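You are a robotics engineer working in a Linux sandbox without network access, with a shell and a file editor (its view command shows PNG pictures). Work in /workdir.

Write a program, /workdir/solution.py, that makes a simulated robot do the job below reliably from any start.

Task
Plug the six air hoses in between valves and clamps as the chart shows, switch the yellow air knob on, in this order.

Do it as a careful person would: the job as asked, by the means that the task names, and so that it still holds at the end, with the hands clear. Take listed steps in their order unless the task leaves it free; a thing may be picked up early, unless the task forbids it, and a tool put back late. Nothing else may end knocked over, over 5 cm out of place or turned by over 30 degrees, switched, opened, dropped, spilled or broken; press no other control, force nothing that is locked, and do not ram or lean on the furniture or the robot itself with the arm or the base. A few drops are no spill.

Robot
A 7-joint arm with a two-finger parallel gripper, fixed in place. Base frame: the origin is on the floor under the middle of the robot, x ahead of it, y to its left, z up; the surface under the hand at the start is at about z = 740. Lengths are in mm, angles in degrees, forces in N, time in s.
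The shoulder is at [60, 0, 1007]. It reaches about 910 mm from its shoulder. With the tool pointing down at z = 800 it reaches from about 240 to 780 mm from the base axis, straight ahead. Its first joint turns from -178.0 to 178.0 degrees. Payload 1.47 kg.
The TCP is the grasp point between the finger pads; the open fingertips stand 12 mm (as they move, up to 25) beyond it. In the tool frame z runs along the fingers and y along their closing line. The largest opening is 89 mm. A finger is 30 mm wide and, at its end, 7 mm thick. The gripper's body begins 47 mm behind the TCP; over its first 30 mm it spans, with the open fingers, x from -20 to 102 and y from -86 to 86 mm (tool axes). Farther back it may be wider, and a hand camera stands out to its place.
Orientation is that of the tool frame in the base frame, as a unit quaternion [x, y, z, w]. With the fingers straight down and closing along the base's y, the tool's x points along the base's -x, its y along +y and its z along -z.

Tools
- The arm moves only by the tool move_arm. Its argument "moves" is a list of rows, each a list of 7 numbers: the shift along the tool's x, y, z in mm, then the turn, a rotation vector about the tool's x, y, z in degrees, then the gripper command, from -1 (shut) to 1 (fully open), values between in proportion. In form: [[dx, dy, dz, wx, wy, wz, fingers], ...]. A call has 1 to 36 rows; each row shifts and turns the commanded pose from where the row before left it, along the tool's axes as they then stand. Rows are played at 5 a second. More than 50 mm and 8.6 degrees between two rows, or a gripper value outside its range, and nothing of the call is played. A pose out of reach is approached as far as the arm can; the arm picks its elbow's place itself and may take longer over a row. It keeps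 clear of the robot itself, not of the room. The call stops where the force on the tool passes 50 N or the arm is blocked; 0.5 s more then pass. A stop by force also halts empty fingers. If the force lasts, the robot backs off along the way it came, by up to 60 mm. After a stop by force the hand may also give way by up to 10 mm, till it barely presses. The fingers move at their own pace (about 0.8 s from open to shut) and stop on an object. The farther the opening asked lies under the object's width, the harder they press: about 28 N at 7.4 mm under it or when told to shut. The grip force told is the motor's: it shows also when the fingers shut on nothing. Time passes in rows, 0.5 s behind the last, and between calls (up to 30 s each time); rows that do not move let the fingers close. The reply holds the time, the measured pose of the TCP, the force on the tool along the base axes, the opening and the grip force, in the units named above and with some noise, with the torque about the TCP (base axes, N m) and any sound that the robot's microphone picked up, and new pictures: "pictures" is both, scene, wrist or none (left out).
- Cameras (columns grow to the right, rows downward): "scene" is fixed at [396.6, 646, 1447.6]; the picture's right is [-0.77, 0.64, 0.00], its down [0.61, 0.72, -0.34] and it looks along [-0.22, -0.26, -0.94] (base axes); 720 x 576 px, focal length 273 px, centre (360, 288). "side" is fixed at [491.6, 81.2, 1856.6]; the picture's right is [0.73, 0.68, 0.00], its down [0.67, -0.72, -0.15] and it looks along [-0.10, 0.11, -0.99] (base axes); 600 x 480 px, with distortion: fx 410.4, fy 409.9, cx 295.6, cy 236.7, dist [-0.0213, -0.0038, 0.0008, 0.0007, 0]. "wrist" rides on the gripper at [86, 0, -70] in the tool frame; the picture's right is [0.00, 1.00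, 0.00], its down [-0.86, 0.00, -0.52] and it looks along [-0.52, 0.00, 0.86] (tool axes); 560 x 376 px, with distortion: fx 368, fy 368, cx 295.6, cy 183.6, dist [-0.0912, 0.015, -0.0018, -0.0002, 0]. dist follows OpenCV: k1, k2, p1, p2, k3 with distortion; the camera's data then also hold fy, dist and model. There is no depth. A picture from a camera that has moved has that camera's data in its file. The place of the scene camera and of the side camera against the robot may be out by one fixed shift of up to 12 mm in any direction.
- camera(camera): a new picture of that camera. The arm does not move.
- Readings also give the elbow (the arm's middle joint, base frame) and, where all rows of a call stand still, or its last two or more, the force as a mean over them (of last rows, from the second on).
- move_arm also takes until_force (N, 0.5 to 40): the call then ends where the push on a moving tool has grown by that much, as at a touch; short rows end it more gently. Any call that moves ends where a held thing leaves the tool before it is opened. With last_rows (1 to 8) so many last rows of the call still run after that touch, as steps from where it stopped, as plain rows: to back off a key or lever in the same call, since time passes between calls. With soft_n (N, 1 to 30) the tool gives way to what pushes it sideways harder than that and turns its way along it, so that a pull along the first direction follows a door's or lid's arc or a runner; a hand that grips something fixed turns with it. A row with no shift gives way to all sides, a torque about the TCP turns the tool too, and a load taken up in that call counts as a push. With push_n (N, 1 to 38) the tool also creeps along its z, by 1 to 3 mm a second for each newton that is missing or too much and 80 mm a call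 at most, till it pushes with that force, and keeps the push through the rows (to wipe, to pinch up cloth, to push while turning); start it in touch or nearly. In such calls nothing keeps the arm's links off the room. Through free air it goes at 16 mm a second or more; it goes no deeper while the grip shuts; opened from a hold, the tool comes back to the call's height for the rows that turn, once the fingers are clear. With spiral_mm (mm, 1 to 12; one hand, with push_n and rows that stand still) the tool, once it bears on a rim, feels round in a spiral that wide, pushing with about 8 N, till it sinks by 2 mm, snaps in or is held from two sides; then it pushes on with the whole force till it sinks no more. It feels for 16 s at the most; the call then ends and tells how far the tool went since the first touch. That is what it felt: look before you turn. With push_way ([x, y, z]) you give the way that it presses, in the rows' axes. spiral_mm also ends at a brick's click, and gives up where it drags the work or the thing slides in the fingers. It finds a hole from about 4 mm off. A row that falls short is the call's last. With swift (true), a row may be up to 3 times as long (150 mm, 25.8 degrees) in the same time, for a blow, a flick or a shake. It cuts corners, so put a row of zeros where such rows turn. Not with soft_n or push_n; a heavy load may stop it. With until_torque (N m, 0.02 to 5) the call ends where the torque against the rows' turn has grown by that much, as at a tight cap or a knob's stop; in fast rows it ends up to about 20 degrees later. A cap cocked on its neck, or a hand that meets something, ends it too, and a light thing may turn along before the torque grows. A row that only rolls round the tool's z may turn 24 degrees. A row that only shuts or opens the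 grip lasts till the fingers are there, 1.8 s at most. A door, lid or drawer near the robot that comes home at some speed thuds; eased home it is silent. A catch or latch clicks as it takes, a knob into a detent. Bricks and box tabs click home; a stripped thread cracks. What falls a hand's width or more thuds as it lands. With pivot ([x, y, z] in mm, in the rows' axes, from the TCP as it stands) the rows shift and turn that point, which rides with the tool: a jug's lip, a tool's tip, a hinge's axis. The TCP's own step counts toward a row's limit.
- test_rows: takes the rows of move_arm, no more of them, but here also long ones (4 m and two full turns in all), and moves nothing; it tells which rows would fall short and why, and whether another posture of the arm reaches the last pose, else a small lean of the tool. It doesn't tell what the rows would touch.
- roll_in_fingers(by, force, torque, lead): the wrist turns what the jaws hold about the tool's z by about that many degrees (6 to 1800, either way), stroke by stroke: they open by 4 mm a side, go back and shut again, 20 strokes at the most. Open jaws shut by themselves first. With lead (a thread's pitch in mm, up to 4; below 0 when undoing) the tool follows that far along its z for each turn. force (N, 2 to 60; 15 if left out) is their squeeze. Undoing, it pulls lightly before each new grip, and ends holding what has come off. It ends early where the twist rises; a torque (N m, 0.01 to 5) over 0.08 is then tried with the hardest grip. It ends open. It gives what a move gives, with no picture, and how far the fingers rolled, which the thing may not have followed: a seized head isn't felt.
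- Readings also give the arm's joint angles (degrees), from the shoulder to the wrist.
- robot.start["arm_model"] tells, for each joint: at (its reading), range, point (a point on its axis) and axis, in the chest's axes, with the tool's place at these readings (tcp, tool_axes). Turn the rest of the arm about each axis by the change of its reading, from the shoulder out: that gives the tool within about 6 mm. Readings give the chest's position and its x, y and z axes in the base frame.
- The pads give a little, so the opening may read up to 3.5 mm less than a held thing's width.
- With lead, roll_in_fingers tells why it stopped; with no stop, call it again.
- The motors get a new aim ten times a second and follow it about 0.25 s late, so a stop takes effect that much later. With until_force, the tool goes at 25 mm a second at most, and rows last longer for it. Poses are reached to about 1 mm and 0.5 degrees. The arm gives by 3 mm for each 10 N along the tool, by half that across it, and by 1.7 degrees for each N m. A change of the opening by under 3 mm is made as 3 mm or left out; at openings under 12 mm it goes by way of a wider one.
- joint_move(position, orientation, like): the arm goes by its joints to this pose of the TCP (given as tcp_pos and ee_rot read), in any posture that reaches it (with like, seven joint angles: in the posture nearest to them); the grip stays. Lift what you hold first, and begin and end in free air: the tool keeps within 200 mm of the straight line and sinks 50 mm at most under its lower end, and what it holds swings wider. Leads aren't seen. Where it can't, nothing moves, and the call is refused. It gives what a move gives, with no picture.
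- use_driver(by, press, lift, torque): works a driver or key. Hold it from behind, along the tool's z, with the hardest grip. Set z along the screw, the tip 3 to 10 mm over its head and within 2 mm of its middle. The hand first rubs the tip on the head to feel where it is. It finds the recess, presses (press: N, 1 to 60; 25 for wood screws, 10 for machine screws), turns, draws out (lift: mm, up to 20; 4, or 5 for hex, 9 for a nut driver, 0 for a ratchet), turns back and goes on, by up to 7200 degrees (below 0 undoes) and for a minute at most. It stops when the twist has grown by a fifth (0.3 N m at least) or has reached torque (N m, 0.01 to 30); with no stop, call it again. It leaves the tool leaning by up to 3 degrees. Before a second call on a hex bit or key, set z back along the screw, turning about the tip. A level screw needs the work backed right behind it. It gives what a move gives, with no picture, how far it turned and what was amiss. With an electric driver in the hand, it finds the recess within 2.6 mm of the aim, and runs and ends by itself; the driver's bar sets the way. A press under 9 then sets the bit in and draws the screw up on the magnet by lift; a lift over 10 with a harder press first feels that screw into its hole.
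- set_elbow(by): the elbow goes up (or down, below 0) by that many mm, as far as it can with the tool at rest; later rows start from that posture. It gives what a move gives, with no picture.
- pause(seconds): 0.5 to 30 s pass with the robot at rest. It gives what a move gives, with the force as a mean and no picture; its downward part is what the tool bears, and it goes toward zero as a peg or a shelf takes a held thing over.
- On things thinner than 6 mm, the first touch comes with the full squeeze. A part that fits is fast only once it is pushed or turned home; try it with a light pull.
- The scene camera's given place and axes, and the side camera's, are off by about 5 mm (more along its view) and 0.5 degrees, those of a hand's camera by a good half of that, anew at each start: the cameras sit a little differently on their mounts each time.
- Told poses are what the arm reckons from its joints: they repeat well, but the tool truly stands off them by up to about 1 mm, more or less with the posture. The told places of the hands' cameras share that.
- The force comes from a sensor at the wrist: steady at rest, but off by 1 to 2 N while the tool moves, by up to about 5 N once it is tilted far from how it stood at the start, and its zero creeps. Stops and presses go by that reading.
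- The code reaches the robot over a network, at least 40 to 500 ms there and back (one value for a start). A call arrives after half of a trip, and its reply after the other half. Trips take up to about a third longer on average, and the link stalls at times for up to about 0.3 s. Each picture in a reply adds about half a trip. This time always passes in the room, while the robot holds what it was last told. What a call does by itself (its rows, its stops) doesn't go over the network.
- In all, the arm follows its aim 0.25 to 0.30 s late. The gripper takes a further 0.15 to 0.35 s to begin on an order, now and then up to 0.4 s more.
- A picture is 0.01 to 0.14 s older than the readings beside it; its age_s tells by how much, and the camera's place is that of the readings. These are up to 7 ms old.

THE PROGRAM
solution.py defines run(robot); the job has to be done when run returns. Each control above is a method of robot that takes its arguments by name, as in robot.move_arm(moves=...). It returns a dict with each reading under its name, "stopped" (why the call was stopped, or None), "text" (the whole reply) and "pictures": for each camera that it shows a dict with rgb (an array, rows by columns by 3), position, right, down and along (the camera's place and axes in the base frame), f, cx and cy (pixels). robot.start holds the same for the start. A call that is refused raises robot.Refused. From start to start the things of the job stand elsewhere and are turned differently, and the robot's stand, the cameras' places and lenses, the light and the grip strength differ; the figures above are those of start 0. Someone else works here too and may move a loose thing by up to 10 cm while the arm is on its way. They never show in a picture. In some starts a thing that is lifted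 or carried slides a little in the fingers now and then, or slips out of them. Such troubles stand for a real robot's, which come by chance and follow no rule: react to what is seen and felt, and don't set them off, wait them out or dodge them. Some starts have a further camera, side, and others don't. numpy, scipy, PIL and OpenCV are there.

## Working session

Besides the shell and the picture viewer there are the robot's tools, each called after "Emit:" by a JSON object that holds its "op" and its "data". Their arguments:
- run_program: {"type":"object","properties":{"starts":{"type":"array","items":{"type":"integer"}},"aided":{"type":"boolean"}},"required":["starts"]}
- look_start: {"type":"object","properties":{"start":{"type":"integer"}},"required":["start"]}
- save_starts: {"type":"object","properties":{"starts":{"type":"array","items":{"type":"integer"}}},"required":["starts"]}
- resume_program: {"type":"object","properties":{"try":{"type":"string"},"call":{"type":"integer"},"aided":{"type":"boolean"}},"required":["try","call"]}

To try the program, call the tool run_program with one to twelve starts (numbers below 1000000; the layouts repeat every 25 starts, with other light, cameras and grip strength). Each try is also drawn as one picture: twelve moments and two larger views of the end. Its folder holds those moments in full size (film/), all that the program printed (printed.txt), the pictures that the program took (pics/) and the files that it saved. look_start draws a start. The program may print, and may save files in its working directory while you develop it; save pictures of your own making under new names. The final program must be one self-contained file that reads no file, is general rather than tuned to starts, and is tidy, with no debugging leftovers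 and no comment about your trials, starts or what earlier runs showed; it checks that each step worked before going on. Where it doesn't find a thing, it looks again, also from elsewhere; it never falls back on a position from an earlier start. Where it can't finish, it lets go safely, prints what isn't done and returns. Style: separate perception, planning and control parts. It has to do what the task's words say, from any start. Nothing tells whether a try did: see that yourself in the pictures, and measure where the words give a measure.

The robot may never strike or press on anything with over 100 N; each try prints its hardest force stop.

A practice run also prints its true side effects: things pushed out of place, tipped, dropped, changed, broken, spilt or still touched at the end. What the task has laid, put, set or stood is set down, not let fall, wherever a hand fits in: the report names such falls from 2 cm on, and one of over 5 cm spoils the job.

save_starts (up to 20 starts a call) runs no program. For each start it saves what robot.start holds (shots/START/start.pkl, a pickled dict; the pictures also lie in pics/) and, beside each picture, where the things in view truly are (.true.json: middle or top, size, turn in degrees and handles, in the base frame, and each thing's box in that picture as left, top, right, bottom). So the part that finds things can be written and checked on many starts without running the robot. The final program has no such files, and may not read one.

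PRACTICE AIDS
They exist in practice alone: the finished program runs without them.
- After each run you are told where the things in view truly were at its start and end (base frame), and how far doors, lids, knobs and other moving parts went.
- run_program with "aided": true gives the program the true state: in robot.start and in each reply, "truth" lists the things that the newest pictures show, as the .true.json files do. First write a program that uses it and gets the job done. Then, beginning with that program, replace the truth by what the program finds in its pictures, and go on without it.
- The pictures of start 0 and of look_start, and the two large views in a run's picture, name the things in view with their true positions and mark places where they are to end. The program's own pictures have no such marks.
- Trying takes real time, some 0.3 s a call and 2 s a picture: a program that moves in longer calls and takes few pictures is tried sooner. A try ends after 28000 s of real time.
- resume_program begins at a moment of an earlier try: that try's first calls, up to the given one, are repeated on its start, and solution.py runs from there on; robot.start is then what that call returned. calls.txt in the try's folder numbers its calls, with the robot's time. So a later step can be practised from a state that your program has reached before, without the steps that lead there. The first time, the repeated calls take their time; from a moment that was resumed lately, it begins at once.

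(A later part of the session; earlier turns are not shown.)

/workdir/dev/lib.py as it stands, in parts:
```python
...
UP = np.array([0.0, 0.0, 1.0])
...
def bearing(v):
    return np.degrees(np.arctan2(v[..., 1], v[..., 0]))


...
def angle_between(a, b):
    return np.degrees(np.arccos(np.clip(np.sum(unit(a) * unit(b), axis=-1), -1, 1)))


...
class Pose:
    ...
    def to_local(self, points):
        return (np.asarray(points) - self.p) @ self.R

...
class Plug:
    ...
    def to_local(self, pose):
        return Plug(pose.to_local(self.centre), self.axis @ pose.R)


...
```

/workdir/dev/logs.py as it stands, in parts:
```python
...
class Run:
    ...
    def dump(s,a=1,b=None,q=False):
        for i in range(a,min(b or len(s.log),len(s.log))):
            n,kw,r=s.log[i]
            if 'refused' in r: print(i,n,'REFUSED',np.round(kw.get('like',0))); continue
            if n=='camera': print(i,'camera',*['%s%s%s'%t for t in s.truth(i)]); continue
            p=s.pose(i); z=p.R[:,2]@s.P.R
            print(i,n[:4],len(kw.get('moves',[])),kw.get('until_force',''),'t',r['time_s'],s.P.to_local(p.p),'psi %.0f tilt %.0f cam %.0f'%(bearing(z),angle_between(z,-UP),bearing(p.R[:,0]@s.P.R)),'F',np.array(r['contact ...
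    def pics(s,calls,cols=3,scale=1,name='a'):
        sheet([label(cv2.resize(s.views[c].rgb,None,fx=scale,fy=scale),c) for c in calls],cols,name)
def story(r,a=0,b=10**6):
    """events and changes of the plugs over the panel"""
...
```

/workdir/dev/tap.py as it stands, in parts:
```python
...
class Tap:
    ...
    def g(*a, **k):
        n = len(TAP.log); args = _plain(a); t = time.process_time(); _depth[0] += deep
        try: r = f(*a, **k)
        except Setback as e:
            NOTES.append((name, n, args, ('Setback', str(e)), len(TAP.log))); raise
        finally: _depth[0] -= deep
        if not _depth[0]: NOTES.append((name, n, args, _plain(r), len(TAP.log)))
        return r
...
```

```bash
cd /workdir; cat src/c_things.py
```

```text
# Marks by which a plug is known: (station, offset across, what shows there, weight).
PLUG_MARKS = ([(5, side, "brass", 1.0) for side in (-4.5, 0, 4.5)]
              + [(13, 0, "brass", 1.5), (19, 0, "brass", 1.0), (-9, 0, "brass", -2.0),
                 (29, 0, "brass", -1.0), (17, -8, "brass", -1.0), (17, 8, "brass", -1.0)]
              + [(s, side, "hose", 0.7) for s in (-4, -10, -16) for side in (-4.5, 0, 4.5)]
              + [(-27, 0, "hose", 0.7), (-36, 0, "hose", 0.7), (6, 0, "hose", -1.0),
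                 (-32, -8, "hose", -0.5), (-32, 8, "hose", -0.5)])


def plug_likeness(view, colour, centres, axes):
    """How much the picture looks like a plug at each of these centres and axes, up to 1."""
    sideways = unit(np.cross(axes, centres - view.eye.p))
    nearer = np.cross(axes, sideways)
    score = 0
    for station, offset, what, weight in PLUG_MARKS:
        radius = sum(part[2] for part in PLUG_PARTS if part[0] <= station < part[1])
        bulge = np.sqrt(max(radius ** 2 - offset ** 2, 0))
        marks = centres + station * axes + offset * sideways + bulge * nearer
        score = score + weight * view.sample(view.maps[colour if what == "hose" else what], marks)
    return score / sum(max(mark[3], 0) for mark in PLUG_MARKS)


def plug_image(eye, rays, plug, softness):
    """The shares of brass and of hose colour that a plug gives along rays from the eye."""
    lean = rays @ plug.axis
    slant = np.sqrt(np.maximum(1 - lean ** 2, 1e-4))
    towards = plug.centre - eye
    miss = np.abs(np.cross(rays, plug.axis) @ towards) / slant
    station = (lean * (rays @ towards) - towards @ plug.axis) / slant ** 2
    brass, hose = np.zeros(len(rays)), np.zeros(len(rays))
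    for first, last, radius, is_brass in PLUG_PARTS[::-1 if lean.mean() > 0 else 1]:
        bulge = np.sqrt(np.maximum(radius ** 2 - miss ** 2, 0)) * np.abs(lean)
        beyond = (np.abs(station - (first + last) / 2) - (last - first) / 2) * slant - bulge
        cover = ramp(np.maximum(miss - radius, beyond), softness, -softness)
        hidden = cover * (ramp(miss, radius + softness, radius - softness) > 0)
        brass = np.maximum(brass, cover) if is_brass else brass * (1 - hidden)
        hose = hose * (1 - hidden) if is_brass else np.maximum(hose, cover)
    return brass, hose


def plug_patch(view, colour, plug, panel):
    """Rays round a plug in a picture, what they show, and whether that says anything of it."""
    ends = view.project(plug.at(np.array([-30.0, 22.0])))
    scale = view.focal[0] / distance(plug.centre, view.eye.p)
    mask = np.zeros(view.rgb.shape[:2], np.uint8)
    cv2.line(mask, *map(tuple, np.round(ends).astype(int).tolist()), 1, max(int(24 * scale), 3))
    rows, columns = np.nonzero(mask * view.unhidden)
    stride = max(int(scale / 1.2), 1)
    picked = (rows % stride == 0) & (columns % stride == 0)
    rows, columns = rows[picked], columns[picked]
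    if len(rows) < 20:
        return None
    rays = view.rays(np.column_stack([columns, rows]))
    reach = distance(plug.centre, view.eye.p)
    free = ((box_range(panel, PANEL_PARTS, view.eye.p, rays) > reach - 8)
            & (view.maps["blue" if colour == "red" else "red"][rows, columns] < 0.5))
    return rays, [(view.maps[what][rows, columns],
                   free & ~np.isfinite(box_range(panel, PAINTED[what], view.eye.p, rays)))
                  for what in ("brass", colour)], max(1.2 / scale, 0.8)


def fit_plug(views, colour, plug, panel, firmness=(0.02, 0.02, 0.02, 0.01, 0.01), frame=np.eye(3)):
    """Refine a plug by its outline in pictures; returns it and how well it fits, up to 1.

    The plug is held to its first place along the frame's axes, and to its first axis sideways and
    upwards, with the given firmness.
    """
    swing = np.array(across(plug.axis, frame[:, 2]))

    def moved(x):
        return Plug(plug.centre + frame @ x[:3], unit(plug.axis + np.radians(x[3:]) @ swing))

    def pairs(x, blur):
        return [(shown[usable], seen[usable]) for view, (rays, layers, softness) in patches
                for shown, (seen, usable) in zip(
                    plug_image(view.eye.p, rays, moved(x), softness * blur), layers)]

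    def misfit(x, blur):
        return np.concatenate([shown - seen for shown, seen in pairs(x, blur)] + [x * firmness])

    x = np.zeros(5)
    for blur in (2.5, 1.0):
        patches = [(view, patch) for view in views
                   if (patch := plug_patch(view, colour, moved(x), panel))]
        if not patches:
            return plug, 0.0
        x = least_squares(misfit, x, args=(blur,), x_scale=1.0, max_nfev=12, ftol=1e-4).x
    shown, seen = (np.concatenate(side) for side in zip(*pairs(x, 1.0)))
    return moved(x), float(np.minimum(shown, seen).sum() / (shown.sum() + 20))


def pinched(plug):
    """A plug in the tool's frame, once the pads have centred it."""
    return Plug(plug.centre * [1, 0, 1], unit(plug.axis * [1, 0, 1]))


def fit_held_plug(view, colour, grip, panel):
    """How a plug lies in the fingers, and how well that fits the picture."""
    sight = unit(grip.centre - LENS_PLACE)
    frame = view.hand.R @ np.column_stack([sight, np.cross([0, 1, 0], sight), [0, 1, 0]])
    plug, fit = fit_plug([view], colour, grip.to_world(view.hand), panel, (2, 0.05, 2, 1, 2), frame)
    return plug.to_local(view.hand), fit


def distinct(centres, axes, scores, least, most):
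    """The best of many guesses at plugs, none of which overlaps a better one."""
    stations, found = np.linspace(-14, 14, 8), []
    spines = centres[:, None] + stations[:, None] * axes[:, None]
    left = np.nonzero(scores > least)[0]
    while len(left) and len(found) < most:
        best = left[scores[left].argmax()]
        found.append(Plug(centres[best], axes[best]))
        left = left[distance(spines[left, :, None], spines[best]).min(axis=(1, 2)) > 7]
    return found


def bright_pixels(image, stride):
    rows, columns = np.nonzero(image[::stride, ::stride] > 0.6)
    return np.column_stack([columns, rows]) * stride


def guess_lying_plugs(view, colour, panel):
    """Centres, axes and likeness of plugs that may lie where a picture shows brass."""
    pixels = bright_pixels(view.maps["brass"], max(int(500 / (view.eye.p[2] - BENCH_Z)), 1))
    rays = view.rays(pixels) if len(pixels) else np.empty((0, 3))
    collars = view.eye.p + rays * ((panel.p[2] + LYING_Z - view.eye.p[2]) / rays[:, 2:])
    local = panel.to_local(collars)
    collars = collars[(rays[:, 2] < 0) & (local[:, 0] > BENCH_FRONT - 20)
                      & (box_distance(local, PAINTED["brass"]) > 15)][:3000]
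    ways = np.array([heading(angle) for angle in range(0, 360, 5)])
    axes = np.tile(ways, (len(collars), 1))
    centres = np.repeat(collars, len(ways), axis=0) - 5 * axes
    return centres, axes, plug_likeness(view, colour, centres, axes)


def find_lying_plugs(views, colour, panel):
    """The plugs of a colour that lie on the bench."""
    guesses = zip(*(guess_lying_plugs(view, colour, panel) for view in views))
    return distinct(*map(np.concatenate, guesses), 0.6, 8)


def common_places(views, images, panel, zone):
    """Places in a zone that are bright in the images of two views."""
    heights = panel.p[2] + np.arange(LYING_Z - 2, 1000, 2.0)
    places = [np.empty((0, 3))]
    for (view, image), (other, its_image) in itertools.combinations(zip(views, images), 2):
        pixels = bright_pixels(image, 2)
        if len(pixels):
            rays = view.rays(pixels[::len(pixels) // 2000 + 1])[:, None]
            points = view.eye.p + rays * (heights[:, None] - view.eye.p[2]) / rays[..., 2:]
            places.append(points[other.sample(cv2.dilate(its_image, None), points) > 0.5])
    places = np.unique(np.round(np.vstack(places) / 3), axis=0) * 3
    local = panel.to_local(places)
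    places = places[(box_distance(local, PANEL_PARTS) > 2) & (box_distance(local, [zone]) < 0)]
    return places[::len(places) // 800 + 1]


def plug_hints(views, colour, panel, seated, zone):
    """Places where a loose plug may have its collar or its sleeve, and that part's station."""
    rims = [(u - 6, u + 6, v - 6, v + 6, z, z + 7) for u, v, z in (PORTS[port] for port in seated)]
    brass = [view.maps["brass"] * (view.outline(panel, PAINTED["brass"] + rims) == 0)
             for view in views]
    disc = cv2.getStructuringElement(cv2.MORPH_ELLIPSE, (9, 9))
    thick = [cv2.erode(view.maps[colour], disc) for view in views]
    collars, sleeves = (common_places(views, images, panel, zone) for images in (brass, thick))
    return np.vstack([collars, sleeves]), np.repeat([6.0, -9.0], [len(collars), len(sleeves)])


def find_loose_plugs(views, colour, panel, seated, zone, on_bench=True):
    """The plugs of a colour in a zone but in no port, from pictures from different sides.

    Those that lie flat on the bench may be left out. Returns (sureness, plug), the surest first.
    """
    homes = np.reshape([PORTS[port] + SEATED_HEIGHT * UP for port in seated], (-1, 3))

    def possible(centres, axes):
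        middles, ends = panel.to_local(centres), panel.to_local(centres + 12 * axes)
        return ((distance(middles[..., None, :], homes).min(axis=-1, initial=99) > 14)
                & (box_distance(ends, PANEL_PARTS) > -5) & (ends[..., 2] > BENCH_Z)
                & (on_bench | (middles[..., 2] > LYING_Z + 9) | (axes[..., 2] < -0.4)))

    def likeness(centres, axes):
        each = [plug_likeness(view, colour, centres, axes) for view in views]
        return np.sort(each, axis=0)[-2:].mean(axis=0)

    places, stations = plug_hints(views, colour, panel, seated, zone)
    ways = np.array([np.sin(tilt) * heading(angle) - np.cos(tilt) * UP
                     for tilt in np.radians(np.arange(0.1, 140, 10))
                     for angle in np.arange(0, 360, 10 / np.sin(tilt))])
    axes = np.tile(ways, (len(places), 1))
    centres = (places[:, None] - stations[:, None, None] * ways).reshape(-1, 3)
    for station in (-30, -15):
        marks = centres + station * axes
        kept = sum(view.sample(view.maps[colour], marks) > 0.5 for view in views) > 1
        centres, axes = centres[kept], axes[kept]
    kept = possible(centres, axes)
    centres, axes, found = centres[kept], axes[kept], []
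    for guess in distinct(centres, axes, likeness(centres, axes), 0.55, 7):
        plug, fit = fit_plug(views, colour, guess, panel)
        sureness = (fit + likeness(plug.centre, plug.axis)) / 2
        if (min(fit, sureness) > 0.52 and possible(plug.centre, plug.axis)
                and all(distance(plug.centre, other.centre) > 8 for _, other in found)):
            found.append((sureness, plug))
    return sorted(found, key=lambda pair: -pair[0])


def shows_no_plug(view, plug):
    """Whether a picture shows that a plug which should be here is not."""
    spine = plug.at(np.linspace(-30, -12, 10))
    coloured = cv2.dilate(np.maximum(view.maps["red"], view.maps["blue"]), None)
    in_sight = view.sample(view.unhidden, spine).min() > 0.9
    return in_sight and view.sample(coloured, spine).mean() < 0.4


def knob_angle(view, panel):
    """Where the knob's mark points in the panel's frame (0 is off, 90 on); None if it is hidden."""
    angles = np.arange(-180, 180, 2)
    marks = np.array([[KNOB + radius * heading(angle) + offset * heading(angle + 90)
                       for radius in range(7, 17) for offset in (-3.6, 0, 3.6)]
                      for angle in angles])
    shine = np.log(view.sample(view.rgb, panel.to_world(marks))[..., 0] + 8)
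    left, middle, right = np.median(shine.reshape(len(angles), -1, 3), axis=1).T
    contrast = cv2.blur(np.minimum(left, right) - middle, (1, 3))[:, 0]
    return float(angles[contrast.argmax()]) if contrast.max() > 0.1 else None


@dataclass
class Hose:
    """A hose: its plugs, its middle line from the first on, and where others cross it.

    Its side is 1 where the other leg belongs on the left, looking along the first plug; else -1.
    Where its own legs cross, hooked tells how clearly the first lies under the other (or over it,
    below 0).
    """
    plugs: tuple
    line: np.ndarray
    side: int
    crossed: list = ()
    hooked: float = 0.0

    def reversed(self):
        return Hose(self.plugs[::-1], self.line[::-1], -self.side,
                    [(len(self.line) - 1 - place, above) for place, above in self.crossed],
                    -self.hooked)

    @property
    def untwisted(self):
        """Whether it lies as an open U, so that it is known how it will hang."""
        half = len(self.line) // 2
        return (len(self.plugs) == 2
                and distance(self.line[:half - 6, None], self.line[half + 6:]).min() > 18)

    @property
    def warp(self):
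        """By how much a lasting bend keeps it from the side on which it should hang."""
        plug = self.plugs[0]
        aside = self.side * (self.line.mean(axis=0) - plug.centre) @ np.cross(UP, plug.axis)
        return max(14 - aside, 0.0) * self.untwisted


def bend_side(line):
    return -1 if wrapped(np.diff(bearing(np.diff(line, axis=0)))).sum() > 0 else 1


def hose_ridges(view, colour):
    """An image that is brightest along the middle of hoses, and middling behind the fingers."""
    shine = view.rgb[..., 0 if colour == "red" else 2]
    solid = view.maps[colour] > 0.9
    level = np.percentile(shine[solid], 70) if solid.any() else 255.0
    ridges = cv2.GaussianBlur(view.maps[colour] * np.minimum(shine / level, 1), (0, 0), 1.0)
    return np.where(view.unhidden > 0, ridges, 0.45).astype(np.float32)


def trace_leg(ridges, plug, height, sense):
    """Likely courses of a hose from a plug to the top of its bend: (scores, lines, bearings)."""
    step = HOSE_LENGTH / 2 / len(HOSE_BENDS)
    lines = np.append(plug.at(-PLUG_TIP)[:2], height)[None, None]
    bearings, scores = np.array([bearing(-plug.axis)]), np.zeros(1)
    choices = np.array([-20, -12, -7, -3.5, -1.5, 0, 1.5, 3.5, 7, 12, 20])
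    for k, usual in enumerate(sense * HOSE_BENDS):
        parent = np.repeat(np.arange(len(lines)), len(choices))
        extra = np.tile(choices, len(lines))
        onward = bearings[parent] + usual + extra
        way = np.column_stack([np.cos(np.radians(onward)), np.sin(np.radians(onward)), 0 * extra])
        place = lines[parent, -1] + step * way
        total = (scores[parent] + ridges(place) + ridges(place - step / 2 * way)
                 - (0.015 if k > 1 else 0.002) * np.abs(extra) * np.minimum(np.abs(extra), 10))
        order = np.argsort(-total)[:1500]
        cells = np.round(place[order, :2] / 1.5) @ [1e6, 1e3] + np.round(onward[order] / 4)
        best = order[np.sort(np.unique(cells, return_index=True)[1])[:250]]
        lines = np.concatenate([lines[parent[best]], place[best, None]], axis=1)
        bearings, scores = onward[best], total[best]
    return scores, lines, bearings


def join_legs(leg, other):
    """The best whole line from two sets of legs that bend towards each other, and its score."""
    (worth, lines, ways), (other_worth, other_lines, other_ways) = leg, other
    apart = distance(lines[:, None, -1], other_lines[:, -1])
    kink = np.abs(wrapped(ways[:, None] - other_ways + 180))
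    total = (worth[:, None] + other_worth - 0.6 * np.maximum(apart - 5, 0)
             - 0.1 * np.maximum(kink - 15, 0))
    a, b = np.unravel_index(total.argmax(), total.shape)
    top = (lines[a, -1] + other_lines[b, -1]) / 2
    return total[a, b], np.vstack([lines[a, :-1], top, other_lines[b, -2::-1]])


def trace_hoses(views, colour, plugs, panel):
    """Pair plugs by following their hoses to where they meet."""
    images, height = [hose_ridges(view, colour) for view in views], panel.p[2] + BENCH_Z + 4

    def ridges(points):
        return np.max([view.sample(image, points) for view, image in zip(views, images)], axis=0)

    legs = [{sense: trace_leg(ridges, plug, height, sense) for sense in (1, -1)} for plug in plugs]
    joined = {(i, j): max((join_legs(legs[i][sense], legs[j][-sense]) for sense in (1, -1)),
                          key=lambda join: join[0])
              for i, j in itertools.combinations(range(len(plugs)), 2)}
    sets = [pairs for count in range(4) for pairs in itertools.combinations(joined, count)
            if len(set(sum(pairs, ()))) == 2 * count]
    best = max(sets, key=lambda pairs: sum(joined[pair][0] - 55 for pair in pairs))
    return [Hose((plugs[i], plugs[j]), joined[i, j][1], bend_side(joined[i, j][1]))
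            for i, j in best]


def crossings(line, other):
    """Where two lines cross, as fractional places in each."""
    a, b = line[:-1, None, :2], other[None, :-1, :2]
    da, db = np.diff(line, axis=0)[:, None, :2], np.diff(other, axis=0)[None, :, :2]

    def cross(first, second):
        return first[..., 0] * second[..., 1] - first[..., 1] * second[..., 0]

    s, t = cross(b - a, db) / (cross(da, db) + 1e-9), cross(b - a, da) / (cross(da, db) + 1e-9)
    return [(i + s[i, j], j + t[i, j])
            for i, j in zip(*np.nonzero((s >= 0) & (s < 1) & (t >= 0) & (t < 1)))]


def along_line(line, places):
    return np.stack([np.interp(places, np.arange(len(line)), part) for part in line.T], axis=-1)


def shading_break(view, colour, line, place):
    """How sharply the shading changes along a hose near a place; the upper hose's does not."""
    points = along_line(line, place + np.linspace(-2.2, 2.2, 41)) + 3 * UP
    sideways = np.cross(unit(np.gradient(points, axis=0)), UP)
    band = points[:, None] + sideways[:, None] * np.linspace(-1.5, 1.5, 5)[:, None]
    shine = np.log(view.sample(view.rgb, band)[..., 0 if colour == "red" else 2] + 5)
    return float(np.abs(shine[4:] - shine[:-4]).mean())


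def overlaps(views, colour, line, other):
    """Where another line crosses one: (place, how clearly this one is on top, or below 0 under)."""
    found = []
    for place, its in crossings(line, other):
        around = along_line(line, place + np.arange(-2, 3))
        view = max(views, key=lambda view: view.sample(view.unhidden, around).sum())
        found.append((place, np.log(shading_break(view, colour, other, its)
                                    / shading_break(view, colour, line, place))))
    return found


def find_hoses(views, colour, panel):
    """The hoses of a colour on the bench, and all plugs seen there."""
    plugs = find_lying_plugs(views, colour, panel)
    hoses = trace_hoses(views, colour, plugs, panel)
    for hose in hoses:
        hose.crossed = [crossing for other in hoses if other is not hose
                        for crossing in overlaps(views, colour, hose.line, other.line)]
        legs = np.array_split(hose.line, 2)
        hose.hooked = -sum(above for _, above in overlaps(views, colour, *legs))
    return hoses, plugs
```

```bash
cd /workdir/dev; python3 - <<'EOF'
from logs import *
r=Run('038_start66')
r.dump(423,452)
print(sorted(k for k in r.views if 420<k<470))
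ks=[k for k in sorted(r.views) if 420<k<450]
r.pics(ks[:9],3,0.8)
EOF
```

```text
423 move 9  t 915.8 [  14.5 -107.1  822.5] psi -15 tilt 35 cam 167 F [0.6 0.2 7. ] gap 14.3 snap  
424 move 1  t 916.6 [  14.4 -107.   822.6] psi -15 tilt 35 cam 167 F [ 2.5 -0.5  0.8] gap 14.3   
425 move 1  t 917.9 [  13.  -106.5  821.6] psi -15 tilt 34 cam 167 F [-0.5  0.2 -0.8] gap 28.1   
426 move 12 6 t 927.9 [ -24.7  -97.1 1039.3] psi -15 tilt 34 cam 167 F [-0.5  0.4 -0.8] gap 28.1   
427 join 0  t 929.6 [-173.4 -107.6  973.5] psi -19 tilt 23 cam 160 F [-0.4  0.4 -0.6] gap 28.1   
428 camera b[ 33.  -1. 798.]1 b[-32.  47. 800.]1 b[-32.  -1. 800.]1 b[ 33. 111. 798.]1 b[  34. -112.  798.]1 b[  16. -218.  761.]29 r[103.  -1. 798.]2 r[-70.  47. 800.]1 r[-69.  -0. 800.]2 r[103. 112. 798.]0
429 join 0  t 933.4 [ -92.1 -338.3  996. ] psi 14 tilt 43 cam -62 F [-0.8  0.2 -1.4] gap 28.1   
430 camera b[ 33.  -1. 798.]1 b[-32.  47. 800.]1 b[-32.  -1. 800.]1 b[ 33. 111. 798.]1 b[  34. -112.  798.]1 b[  16. -218.  761.]29 r[103.  -1. 798.]2 r[-70.  47. 800.]1 r[-69.  -0. 800.]2 r[103. 112. 798.]0
431 join 0  t 936.2 [  98.2  -80.2 1046.4] psi 44 tilt 1 cam 60 F [-0.8 -0.6 -0.3] gap 28.1   
432 camera b[ 33.  -1. 798.]1 b[-32.  47. 800.]1 b[-32.  -1. 800.]1 b[ 33. 111. 798.]1 b[  34. -112.  798.]1 b[  16. -218.  761.]29 r[103.  -1. 798.]2 r[-70.  47. 800.]1 r[-69.  -0. 800.]2 r[103. 112. 798.]0
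433 join 0  t 942.3 [  14.4 -240.2 1039.9] psi 86 tilt 16 cam -89 F [-0.8 -0.4  0. ] gap 28.1   
434 move 8  t 944.6 [  14.  -241.   859.2] psi 85 tilt 16 cam -89 F [-0.8 -0.8 -0.1] gap 28.1   
435 camera b[ 33.  -1. 798.]1 b[-32.  47. 800.]1 b[-32.  -1. 800.]1 b[ 33. 111. 798.]1 b[  34. -112.  798.]1 b[  75. -187.  761.]34 r[103.  -1. 798.]2 r[-70.  47. 800.]1 r[-69.  -0. 800.]2 r[103. 112. 798.]0
436 move 1  t 946.2 [  14.  -240.9  859.2] psi 85 tilt 16 cam -90 F [-0.9 -0.4  0. ] gap 28.1   
437 move 10 6 t 953.8 [  13.4 -259.4 1026.3] psi 85 tilt 16 cam -90 F [-0.8 -0.6 -0.1] gap 28.1   
438 join 0  t 956.3 [-196.4 -283.9  970.4] psi 20 tilt 23 cam -160 F [-0.8 -0.1 -0.4] gap 28.1   
439 camera b[ 33.  -1. 798.]1 b[-32.  47. 800.]1 b[-32.  -1. 800.]1 b[ 33. 111. 798.]1 b[  33. -113.  798.]1 b[  62. -193.  761.]33 r[103.  -1. 798.]2 r[-70.  47. 800.]1 r[-69.  -0. 800.]2 r[103. 112. 798.]0
440 join 0  t 959.9 [-114.4  -53.6  994.1] psi -13 tilt 44 cam 62 F [-0.7  0.4 -0.8] gap 28.1   
441 camera b[ 33.  -1. 798.]1 b[-32.  47. 800.]1 b[-32.  -1. 800.]1 b[ 33. 111. 798.]1 b[  33. -113.  798.]1 b[  62. -193.  761.]33 r[103.  -1. 798.]2 r[-70.  47. 800.]1 r[-69.  -0. 800.]2 r[103. 112. 798.]0
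442 join 0  t 963.0 [   5.7 -353.8 1029.7] psi 41 tilt 35 cam -21 F [-0.7 -0.  -0.3] gap 28.1   
443 camera b[ 33.  -1. 798.]1 b[-32.  47. 800.]1 b[-32.  -1. 800.]1 b[ 33. 111. 798.]1 b[  33. -113.  798.]1 b[  62. -193.  761.]33 r[103.  -1. 798.]2 r[-70.  47. 800.]1 r[-69.  -0. 800.]2 r[103. 112. 798.]0
444 join 0  t 968.4 [ -92.8 -199.5 1383.2] psi -5 tilt 42 cam -46 F [-0.7  0.3 -0.9] gap 28.1   
445 join 0  t 970.7 [  21.3 -239.9 1060. ] psi 53 tilt 40 cam -71 F [-0.9 -0.4 -0.7] gap 28.1   
446 move 9  t 973.2 [  21.4 -241.5  841. ] psi 52 tilt 40 cam -71 F [-1.1 -0.2 -0.1] gap 28.1   
447 camera b[ 33.  -1. 798.]1 b[-32.  47. 800.]1 b[-32.  -1. 800.]1 b[ 33. 111. 798.]1 b[  33. -113.  798.]1 b[  71. -189.  760.]38 r[103.  -1. 798.]2 r[-70.  47. 800.]1 r[-69.  -0. 800.]2 r[103. 112. 798.]0
448 move 3  t 975.2 [  43.2 -221.2  809. ] psi 57 tilt 42 cam -63 F [-0.8 -0.1 -0.5] gap 28.1   
449 move 8 4 t 977.4 [  56.5 -207.1  785.5] psi 58 tilt 43 cam -59 F [-0.9 -0.4 -0.4] gap 28.1   
450 move 1  t 979.1 [  56.6 -207.3  786. ] psi 58 tilt 43 cam -59 F [-0.8 -0.2  0.4] gap 5.1   
451 move 10 3 t 980.2 [  55.9 -207.   786. ] psi 58 tilt 43 cam -59 F [-2.6  0.5  1.2] gap 5.1  stopped in row 2: the force on the tool changed by as much a 
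[428, 430, 432, 435, 439, 441, 443, 447, 455, 457, 460, 464]
```

View /workdir/tmp/a.png

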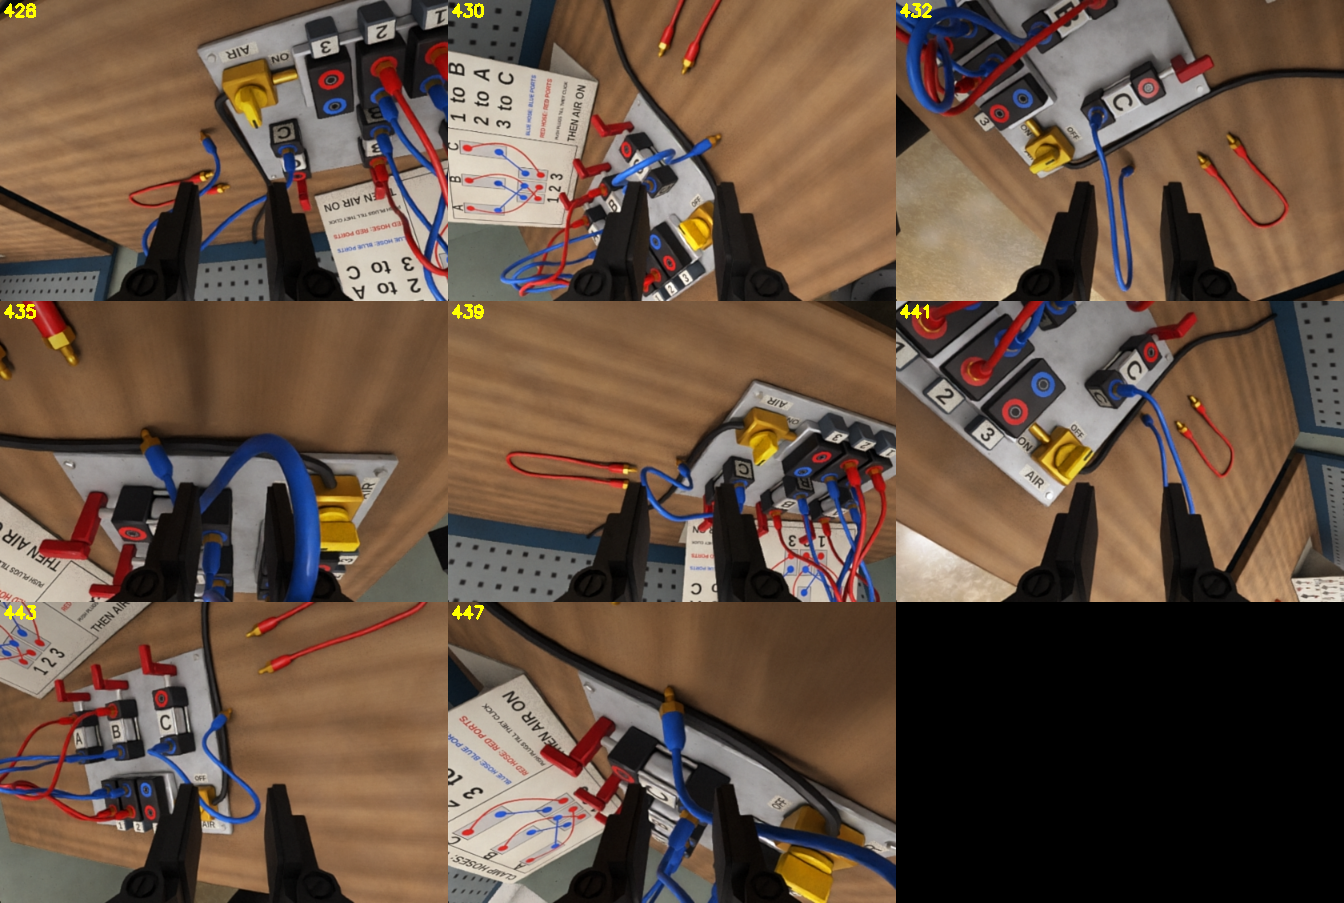

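```bash
cd /workdir; cat src/d_postures.py
```

```text
# =================================================================================================
# Planning
# =================================================================================================

FURNITURE = [(BENCH_FRONT, 600, -1000, 1000, 0, BENCH_Z), (470, 900, -1000, 1000, 0, 2000),
             (-1500, 900, 820, 1200, 0, 2000)]
ARCH_TOP = 995.0
HEADINGS = range(0, 360, 15)


@lru_cache(maxsize=None)
def hand_points(gap, spacing):
    """Points on the fingers and on the rest of the hand, in the tool frame."""
    return box_points(finger_boxes(gap), spacing / 2), box_points(body_boxes(gap), spacing)


def plug_beads(plug):
    """Balls that fill a plug, as rows of x, y, z and radius."""
    return np.column_stack([plug.at(np.array([-19.0, -12, -4, 4, 12, 20])), [5, 7, 7, 8, 4, 3]])


def hose_beads(line):
    points = along_line(line, np.arange(0, len(line) - 0.9, 0.5))
    return np.column_stack([points, np.full(len(points), HOSE_RADIUS)])


def arch_beads(plug, other):
    """Balls along the likely arch of a hose between two plugs, wider where it is less sure."""
    t = np.linspace(0, 1, 41)[:, None]
    weights = np.hstack([(1 - t) ** 3, 3 * t * (1 - t) ** 2, 3 * t ** 2 * (1 - t), t ** 3])
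    stations = -PLUG_TIP - np.outer(np.arange(20.0, 300, 8), [0, 1])
    lines = weights @ np.hstack([plug.at(stations), other.at(stations[:, ::-1])])
    lengths = np.cumsum(np.linalg.norm(np.diff(lines, axis=1, prepend=lines[:, :1]), axis=2), 1)
    best = np.abs(lengths[:, -1] - HOSE_LENGTH).argmin()
    even = np.interp(t[:, 0] * lengths[best, -1], lengths[best], np.arange(len(t)))
    return np.column_stack([along_line(lines[best], even), HOSE_RADIUS + 40 * np.minimum(t, 1 - t)])


def leaning(pose):
    """The level direction in which the fingers lean."""
    return unit(pose.R[:, 2] * [1, 1, 0])


def backed_off(pose, by=70.0):
    return pose.shifted(-by * pose.R[:, 2])


def densified(poses, step=60.0, spin=15.0):
    """The poses with so many between them that no step is longer or turns farther."""
    dense = [poses[0]]
    for a, b in zip(poses, poses[1:]):
        count = int(np.ceil(max(distance(a.p, b.p) / step, np.linalg.norm(a.turn_to(b)) / spin)))
        dense += [a.towards(b, k / count) for k in range(1, count + 1)]
    return dense


class Room:
    """What the arm has to keep clear of."""

    def __init__(self, panel):
        self.panel = panel
        self.seated = set()
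        self.arches = {}
        self.loose_arches = {}
        self.refused = np.empty((0, 7))

    def place(self, u, v, z):
        return self.panel.to_world(np.array([u, v, z], float))

    def way(self, angle, tilt=90.0):
        """A direction that leans from straight down towards an angle in the panel's frame."""
        return (np.sin(np.radians(tilt)) * self.panel.R @ heading(angle)
                - np.cos(np.radians(tilt)) * UP)

    def seated_plug(self, port):
        return Plug(self.panel.to_world(PORTS[port]) + SEATED_HEIGHT * UP, -UP)

    def seat_first(self, port, loose):
        """Note a hose with one plug in a port and the other loose."""
        self.seated.add(port)
        self.loose_arches[port] = arch_beads(self.seated_plug(port), loose)

    def seat_second(self, first, port):
        """Note that a hose's other plug is in, too."""
        self.seated.add(port)
        del self.loose_arches[first]
        self.arches[first, port] = arch_beads(self.seated_plug(first), self.seated_plug(port))

    def unseat(self, port):
        """Note that a port is empty again."""
        self.seated.remove(port)
        self.loose_arches.pop(port, None)
        for ports in [ports for ports in self.arches if port in ports]:
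            del self.arches[ports]
            self.seat_first(ports[ports[0] == port], self.seated_plug(port))

    def furniture_distance(self, points):
        """The distance from the bench, the walls and the chart."""
        local = self.panel.to_local(points)
        u, v, z = np.moveaxis(local, -1, 0)
        chart = np.maximum.reduce([0.95 * (CHART_FOOT + 0.3 * (z - BENCH_Z) - u), z - 1040,
                                   -220 - v, v - 420])
        return np.minimum(box_distance(local, FURNITURE), chart)

    def solid_distance(self, points):
        """The distance from the furniture, the panel's parts and the plugs that are in."""
        plugs = [(u - 7, u + 7, v - 7, v + 7, 700, z + SEATED_HEIGHT + PLUG_TIP)
                 for u, v, z in (PORTS[port] for port in self.seated)]
        gaps = self.furniture_distance(points)
        local = self.panel.to_local(points)
        low = local[..., 2] < 840
        gaps[low] = np.minimum(gaps[low], box_distance(local[low], PANEL_PARTS + plugs))
        return gaps

    def open_distance(self, points):
        """The distance from the furniture and from all space that the panel's hoses may take."""
        spaces = [(-110, 180, -150, 150, 700, 900 if self.seated else 830)]
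        for beads in [*self.arches.values(), *self.loose_arches.values()]:
            local = self.panel.to_local(beads[:, :3])
            (u, v, _), (far_u, far_v, _) = local.min(axis=0) - 35, local.max(axis=0) + 35
            spaces.append((u, far_u, v, far_v, 700, ARCH_TOP))
        return np.minimum(self.furniture_distance(points),
                          box_distance(self.panel.to_local(points), spaces))

    def brushing(self, poses, gap, beads=()):
        """For each pose, how much the hand brushes hoses; infinite where it meets a solid."""
        p, R = np.array([pose.p for pose in poses])[:, None], np.array([pose.R for pose in poses])
        fingers, body = (self.solid_distance(p + points @ np.swapaxes(R, 1, 2)).min(axis=1)
                         for points in hand_points(gap, 16))
        beads = np.vstack([np.reshape(beads, (-1, 4)), *self.arches.values()])
        apart = box_distance((beads[:, :3] - p) @ R, finger_boxes(gap) + body_boxes(gap))
        closeness = np.clip(1 - apart / (2 * beads[:, 3] + 4), 0, 1.5).max(axis=1, initial=0)
        return np.where((fingers > 2.5) & (body > 5), 200 * closeness ** 2, np.inf)

    def pressing(self, plug, other):
        """How far the hose between two plugs would have to press down those that are in."""
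        beads = np.vstack([arch_beads(plug, other), plug_beads(other)])[:, None]
        under = np.vstack([np.empty((0, 4)), *self.arches.values()])
        over = ramp(distance(beads[..., :2], under[:, :2]), 22 + under[:, 3], 8)
        return (over * (under[:, 2] + 2 * HOSE_RADIUS - beads[..., 2])).max(initial=0)

    def above(self, pose):
        """A pose raised into open air, and drawn towards the robot as far as its reach demands."""
        outline = pose.to_world(np.vstack(hand_points(FULL_GAP, 200)))
        for inward in (0, 30, 60, 90, 120):
            shifts = np.outer(np.arange(0.0, 400, 20), UP) - inward * heading(bearing(pose.p))
            clear = self.open_distance(outline + shifts[:, None]).min(axis=1) > 20
            high = pose.shifted(shifts[clear.argmax() if clear.any() else -1])
            if len(inverse_kinematics(high)) > 25:
                break
        return high

    def way_out(self, pose):
        """From a pose at a plug, back along the fingers and then up into open air."""
        out = backed_off(pose)
        return [out, self.above(out)]

    def reach_cost(self, pose):
        """How awkward the best posture for a pose is."""
        q = inverse_kinematics(pose)
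        q = q[::len(q) // 40 + 1]
        return posture_cost(q[self.arm_clearance(q) > 0]).min(initial=np.inf)

    def arm_clearance(self, q):
        """How far the links keep from the room, and the hand from the robot itself."""
        origins, axes = link_frames(q)
        upper = segment_points(origins[..., 0, :], origins[..., 3, :], 4)
        crook = origins[..., 3, :] + axes[..., 3, :, 0] * LINK_A[4]
        fore = segment_points(crook, origins[..., 4, :], 5)
        flange = origins[..., 6, :] - axes[..., 6, :, 2] * LINK_D[6]
        wrist = np.stack([origins[..., 4, :], flange], axis=-2)
        bulge = origins[..., 3:4, :] + ELBOW_BULGE * axes[..., 3:4, :, 2]
        links = np.concatenate([upper[..., 1:, :], bulge, fore, wrist], axis=-2)
        corners = np.array([[0, 0, 0], [0, 0, -80], [0, 0, -150], [80, 0, -82.0]])
        hand = origins[..., 6:, :] + corners @ np.swapaxes(axes[..., 6, :, :], -1, -2)
        column = np.broadcast_to(segment_points(SHOULDER - 330 * UP, SHOULDER, 5),
                                 upper.shape[:-2] + (5, 3))
        trunk = np.concatenate([column, upper], axis=-2)
        outer = np.concatenate([hand, wrist], axis=-2)
        from_refused = np.abs(q[..., None, :4] - self.refused[:, :4]).max(axis=-1)
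        return np.minimum.reduce([
            self.furniture_distance(links).min(axis=-1) - 70,
            distance(np.concatenate([links, hand], axis=-2)[..., :2], MAST).min(axis=-1) - 140,
            distance(outer[..., None, :], trunk[..., None, :, :]).min(axis=(-1, -2)) - 140,
            distance(hand[..., None, :], fore[..., None, :, :]).min(axis=(-1, -2)) - 95,
            from_refused.min(axis=-1, initial=999) - 12])

    def air_around(self, q, held=None):
        """How far arm and hand keep from everything, and the hose of a held plug if there is one.

        That hose also has to hang over the bench.
        """
        origins, axes = link_frames(q)
        tcp, R = origins[..., 6, :], axes[..., 6, :, :]
        outline = tcp[..., None, :] + np.vstack(hand_points(FULL_GAP, 200)) @ np.swapaxes(R, -1, -2)
        gaps = [self.open_distance(outline).min(axis=-1) - 10, self.arm_clearance(q),
                outline[..., 2].min(axis=-1) - BENCH_Z - 45]
        if held is not None:
            end = tcp - (280 + 100 * R[..., 2, :] @ held.axis)[..., None] * UP
            gaps += [self.open_distance(end), self.panel.to_local(end)[..., 0] - BENCH_FRONT]
        return np.minimum.reduce(gaps)


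def posture_cost(q):
    """Low where the elbow is up, the wrist is bent the usual way and no joint is near a limit."""
    elbow = link_frames(q)[0][..., 3, 2]
    return (2 * np.maximum(25 - joint_margin(q), 0) + 60 * ramp(q[..., 5], 25, -15)
            + 0.3 * np.maximum(SHOULDER[2] + 150 - elbow, 0)
            + 0.2 * np.maximum(np.abs(q[..., 2]) - 70, 0) + 6 * np.maximum(q[..., 3] - 156, 0))


def travel(q, other):
    return np.abs(q - other).max(axis=-1) + 0.3 * np.abs(q - other).sum(axis=-1)


def best_posture(room, poses, near):
    """How the arm best follows some poses: (cost, first posture, last posture) or None."""
    q = inverse_kinematics(poses[0])
    q = q[room.arm_clearance(q) > 0]
    if not len(q):
        return None
    effort = 0.15 * travel(q, near)
    order = np.argsort(effort + posture_cost(q))[:120]
    chosen = order[::max(len(order) // 30, 1)]
    trail, kept = track(q[chosen], densified(poses))
    kept &= (room.arm_clearance(trail) > 0).all(axis=0)
    jerk = np.abs(np.diff(trail, axis=0, prepend=trail[:1])).max(axis=(0, 2))
    wrist_flips = np.ptp(np.sign(trail[..., 5]), axis=0) > 0
    cost = (effort[chosen] + posture_cost(trail).max(axis=0) + np.maximum(jerk - 20, 0)
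            + 120 * wrist_flips)
    best = np.where(kept & (jerk < 50), cost, np.inf).argmin()
    return (cost[best], trail[0, best], trail[-1, best]) if kept[best] and jerk[best] < 50 else None


def tipping(q):
    """By how many degrees the hand is rolled or tilted too far for a hose that hangs from it.

    A hose that is swung over sideways keeps a kink.
    """
    height = link_frames(q)[1][..., 6, 2, :]
    roll, tilt = np.degrees(np.arcsin(np.clip([np.abs(height[..., 1]), height[..., 2]], -1, 1)))
    return np.maximum(roll - 15, tilt + 25)


def upright_postures(start, goal):
    """Postures between two others in which the fingers point straight down."""
    places, found = link_frames(np.array([start, goal]))[0][:, 6], []
    line = segment_points(start, goal, 9)
    for place, rise, yaw in itertools.product(segment_points(*places, 3), (20, 100), HEADINGS[::2]):
        R = np.column_stack([heading(yaw), heading(yaw - 90), -UP])
        q = inverse_kinematics(Pose(place + rise * UP, R))
        found += list(q[np.argsort(travel(q[:, None], line).min(axis=1))[:2]])
    return np.reshape(found, (-1, 7))


def route_stops(room, start, goal, held):
    """The two ends, and postures in open air that may serve between them."""
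    chance = np.random.default_rng(0)
    vias = (start + chance.uniform(0, 1, (900, 1)) * (goal - start)
            + chance.normal(0, 1, (900, 7)) * chance.choice([8, 16, 30, 50], (900, 1)))
    if held is not None:
        vias = np.vstack([upright_postures(start, goal), vias[tipping(vias) < 0]])
    vias = vias[(joint_margin(vias) > 5) & (room.air_around(vias, held) > 15)]
    return np.vstack([start, goal, vias[:200]])


def plan_route(room, start, goal, held=None):
    """Postures that lead through open air to the goal, also for a held plug's hose; or None."""
    stops = route_stops(room, start, goal, held)
    cramped = np.minimum(room.air_around(stops, held), 0)
    fading = ramp(np.linspace(0, 1, 26), 0.6, 0.2)

    @lru_cache(maxsize=None)
    def passable(a, b):
        least = np.minimum(cramped[a] * fading + cramped[b] * fading[::-1], max(cramped.min(), -15))
        return (room.air_around(segment_points(stops[a], stops[b], 26), held) > least - 3).all()

    places = link_frames(stops)[0][:, 6]
    costs = 20 + travel(stops[:, None], stops) + 0.1 * distance(places[:, None], places)
    if held is not None:
        tipped = np.max([tipping(share * stops[:, None] + (1 - share) * stops)
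                         for share in (1 / 8, 2 / 8, 3 / 8, 4 / 8)], axis=0)
        costs += 3 * np.maximum(tipped, tipped.T).clip(0) ** 2
    for _ in range(1500):
        lengths, before = dijkstra(costs, indices=1, return_predecessors=True)
        if not np.isfinite(lengths[0]):
            break
        route = [0]
        while route[-1] != 1:
            route.append(before[route[-1]])
        blocked = [step for step in zip(route, route[1:]) if not passable(*step)]
        if not blocked:
            return list(stops[route[1:]])
        for a, b in blocked:
            costs[a, b] = costs[b, a] = np.inf
    return None


def swings_wide(start, goal):
    """Whether the tool strays far from the straight line between two postures."""
    path = link_frames(segment_points(start, goal, 15))[0][:, 6]
    line = segment_points(path[0], path[-1], 40)
    return (distance(path[:, None], line).min(axis=1).max() > 160
            or path[:, 2].min() < line[:, 2].min() - 35 or np.abs(goal - start).max() > 150)


def looking_pose(target, way, reach, down):
    """The tool's pose with its camera looking this way at a target; down is the picture's."""
    way = unit(way)
    right = unit(np.cross(down, way))
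    R = np.column_stack([right, np.cross(way, right), way]) @ LENS_AXES
    return Pose(target - reach * way - R @ LENS_PLACE, Rotation.from_matrix(R).as_matrix())


def best_viewpoints(room, poses, near):
    """The postures for those of some (penalty, pose) that lie in open air, the easiest first."""
    options = []
    for penalty, pose in sorted(poses, key=lambda pair: pair[0]):
        if len(options) > 2 and penalty > min(cost for cost, _ in options) - 25:
            break
        found = best_posture(room, [pose], near)
        if found and room.air_around(found[1]) > 0:
            options.append((penalty + found[0], found[1]))
    return [posture for _, posture in sorted(options, key=lambda option: option[0])]


def side_views(room, place, earlier, reach):
    """Poses to see a place from a new side and past the panel's parts: (penalty, pose)."""
    spots = place + np.array([15 * heading(angle) - depth * UP
                              for angle in range(0, 360, 60) for depth in (0, 12)])
    spots = spots[box_distance(room.panel.to_local(spots), PANEL_PARTS) > 0]
    poses = []
    for angle, tilt in itertools.product(range(-140, 141, 20), (30, 42, 54)):
        way = room.way(angle, tilt)
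        eye = place - reach * way
        hidden = box_range(room.panel, PANEL_PARTS, eye, unit(spots - eye)) < distance(spots, eye)
        apart = [angle_between(way, view.eye.R[:, 2]) for view in earlier]
        penalty = (15 * hidden.sum() + abs(tilt - 50) + 4 * max(50 - min(apart, default=50), 0)
                   + 2 * max(max(apart, default=0) - 90, 0))
        poses += [(penalty, looking_pose(place, way, reach, room.way(angle + roll)))
                  for roll in (0, 70, -70)]
    return poses
```

```bash
cd /workdir/dev; python3 - <<'EOF'
from logs import *
r=Run('038_start63')
story(r,500,776)
for n in r.notes:
    if n[1]>520 and n[0] in('fit_plug',):
        p,f=n[3]; g=n[2][2]
        print(n[1],'fit',round(f,2),r.P.to_local(p.centre),'tilt',round(angle_between(p.axis,-UP)),'az',round(bearing(p.axis@r.P.R)),'guess',r.P.to_local(g.centre),round(angle_between(g.axis,-UP)),round(bearing(g.axis@r.P.R)))
    if n[1]>520 and n[0]=='find_loose_plugs':
        print(n[1],'loose',[(round(s,2),r.P.to_local(p.centre).round(),round(angle_between(p.axis,-UP)),round(bearing(p.axis@r.P.R))) for s,p in n[3]])
EOF
```

```text
500 b(33,-112,798)1 b(-32,-48,801)1 b(33,112,798)1 b(-32,0,800)0 b(33,0,798)1 b(-32,48,800)1 r(-69,47,801)2 r(102,0,798)1 r(-70,0,800)1 r(102,112,798)2 | 507 snap | 511 plug_in_second | 524 recover !!the loose plug stands where it cannot be | 525 replug grasp | 534 pop | 540 seat_plug 3red | 556 snap | 560 plug_in_second | 567 recover !!the loose plug stands where it cannot be | 568 replug grasp | 576 pop | 582 seat_plug 3red | 594 snap | 598 plug_in_second | 609 recover !!the loose plug is not where it was seen | 611 plug_in_second | 622 recover !!the loose plug stands where it cannot be | 623 replug grasp | 632 pop | 638 seat_plug 3red | 654 snap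 | 658 plug_in_second | 669 recover !!the loose plug is not where it was seen | 671 plug_in_second | 687 recover !!the loose plug stands where it cannot be | 688 replug grasp | 693 recover | 696 plug_in_second | 706 recover !!the loose plug stands where it cannot be | 707 replug grasp | 712 recover | 714 plug_in_second | 726 recover !!the loose plug was not found | 727 replug grasp | 732 recover | 734 plug_in_second | 753 recover !!the fingers met something | 755 plug_in_second | 769 recover !!the loose plug was not found | 770 replug grasp | 774 recover | 
522 loose [(np.float32(0.61), array([-76., -13., 826.]), 131, -123)]
524 loose []
567 loose [(np.float32(0.81), array([-58.,  12., 813.]), 17, -179), (np.float32(0.73), array([-68.,  11., 820.]), 6, 5), (np.float32(0.58), array([-78., -51., 825.]), 147, -163)]
606 loose [(np.float32(0.87), array([-133.,   -0.,  758.]), 43, -16), (np.float32(0.65), array([-73., -10., 828.]), 140, -116)]
609 fit 0.54 [-136.9    1.6  760.5] tilt 45 az -18 guess [-133.    -0.1  758.2] 43 -16
622 loose [(np.float32(0.89), array([-137.,    7.,  755.]), 56, -4), (np.float32(0.59), array([-65., -10., 816.]), 112, -72), (np.float32(0.55), array([-63.,  -4., 823.]), 128, -57)]
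666 loose [(np.float32(0.86), array([-136.,   11.,  756.]), 53, -1), (np.float32(0.59), array([-60., -22., 827.]), 96, -26), (np.float32(0.55), array([-61., -49., 822.]), 135, -5)]
669 fit 0.32 [-135.9   12.7  754.8] tilt 51 az 4 guess [-136.    11.1  755.9] 53 -1
680 loose [(np.float32(0.61), array([-64., -27., 830.]), 117, -57)]
683 loose [(np.float32(0.61), array([-64., -28., 830.]), 116, -58)]
687 loose []
702 loose [(np.float32(0.65), array([-67., -46., 843.]), 134, -8)]
704 loose [(np.float32(0.62), array([-65., -46., 839.]), 127, -6)]
706 loose [(np.float32(0.57), array([-65., -49., 837.]), 124, -16)]
722 loose []
724 loose []
726 loose []
741 loose []
744 loose []
746 loose [(np.float32(0.81), array([-130.,  113.,  750.]), 61, 45), (np.float32(0.58), array([-136.,  109.,  766.]), 123, 75)]
751 fit 0.86 [-128.4  113.8  748.9] tilt 89 az 66 guess [-130.5  113.   750.2] 61 45
764 loose []
767 loose []
769 loose []
```

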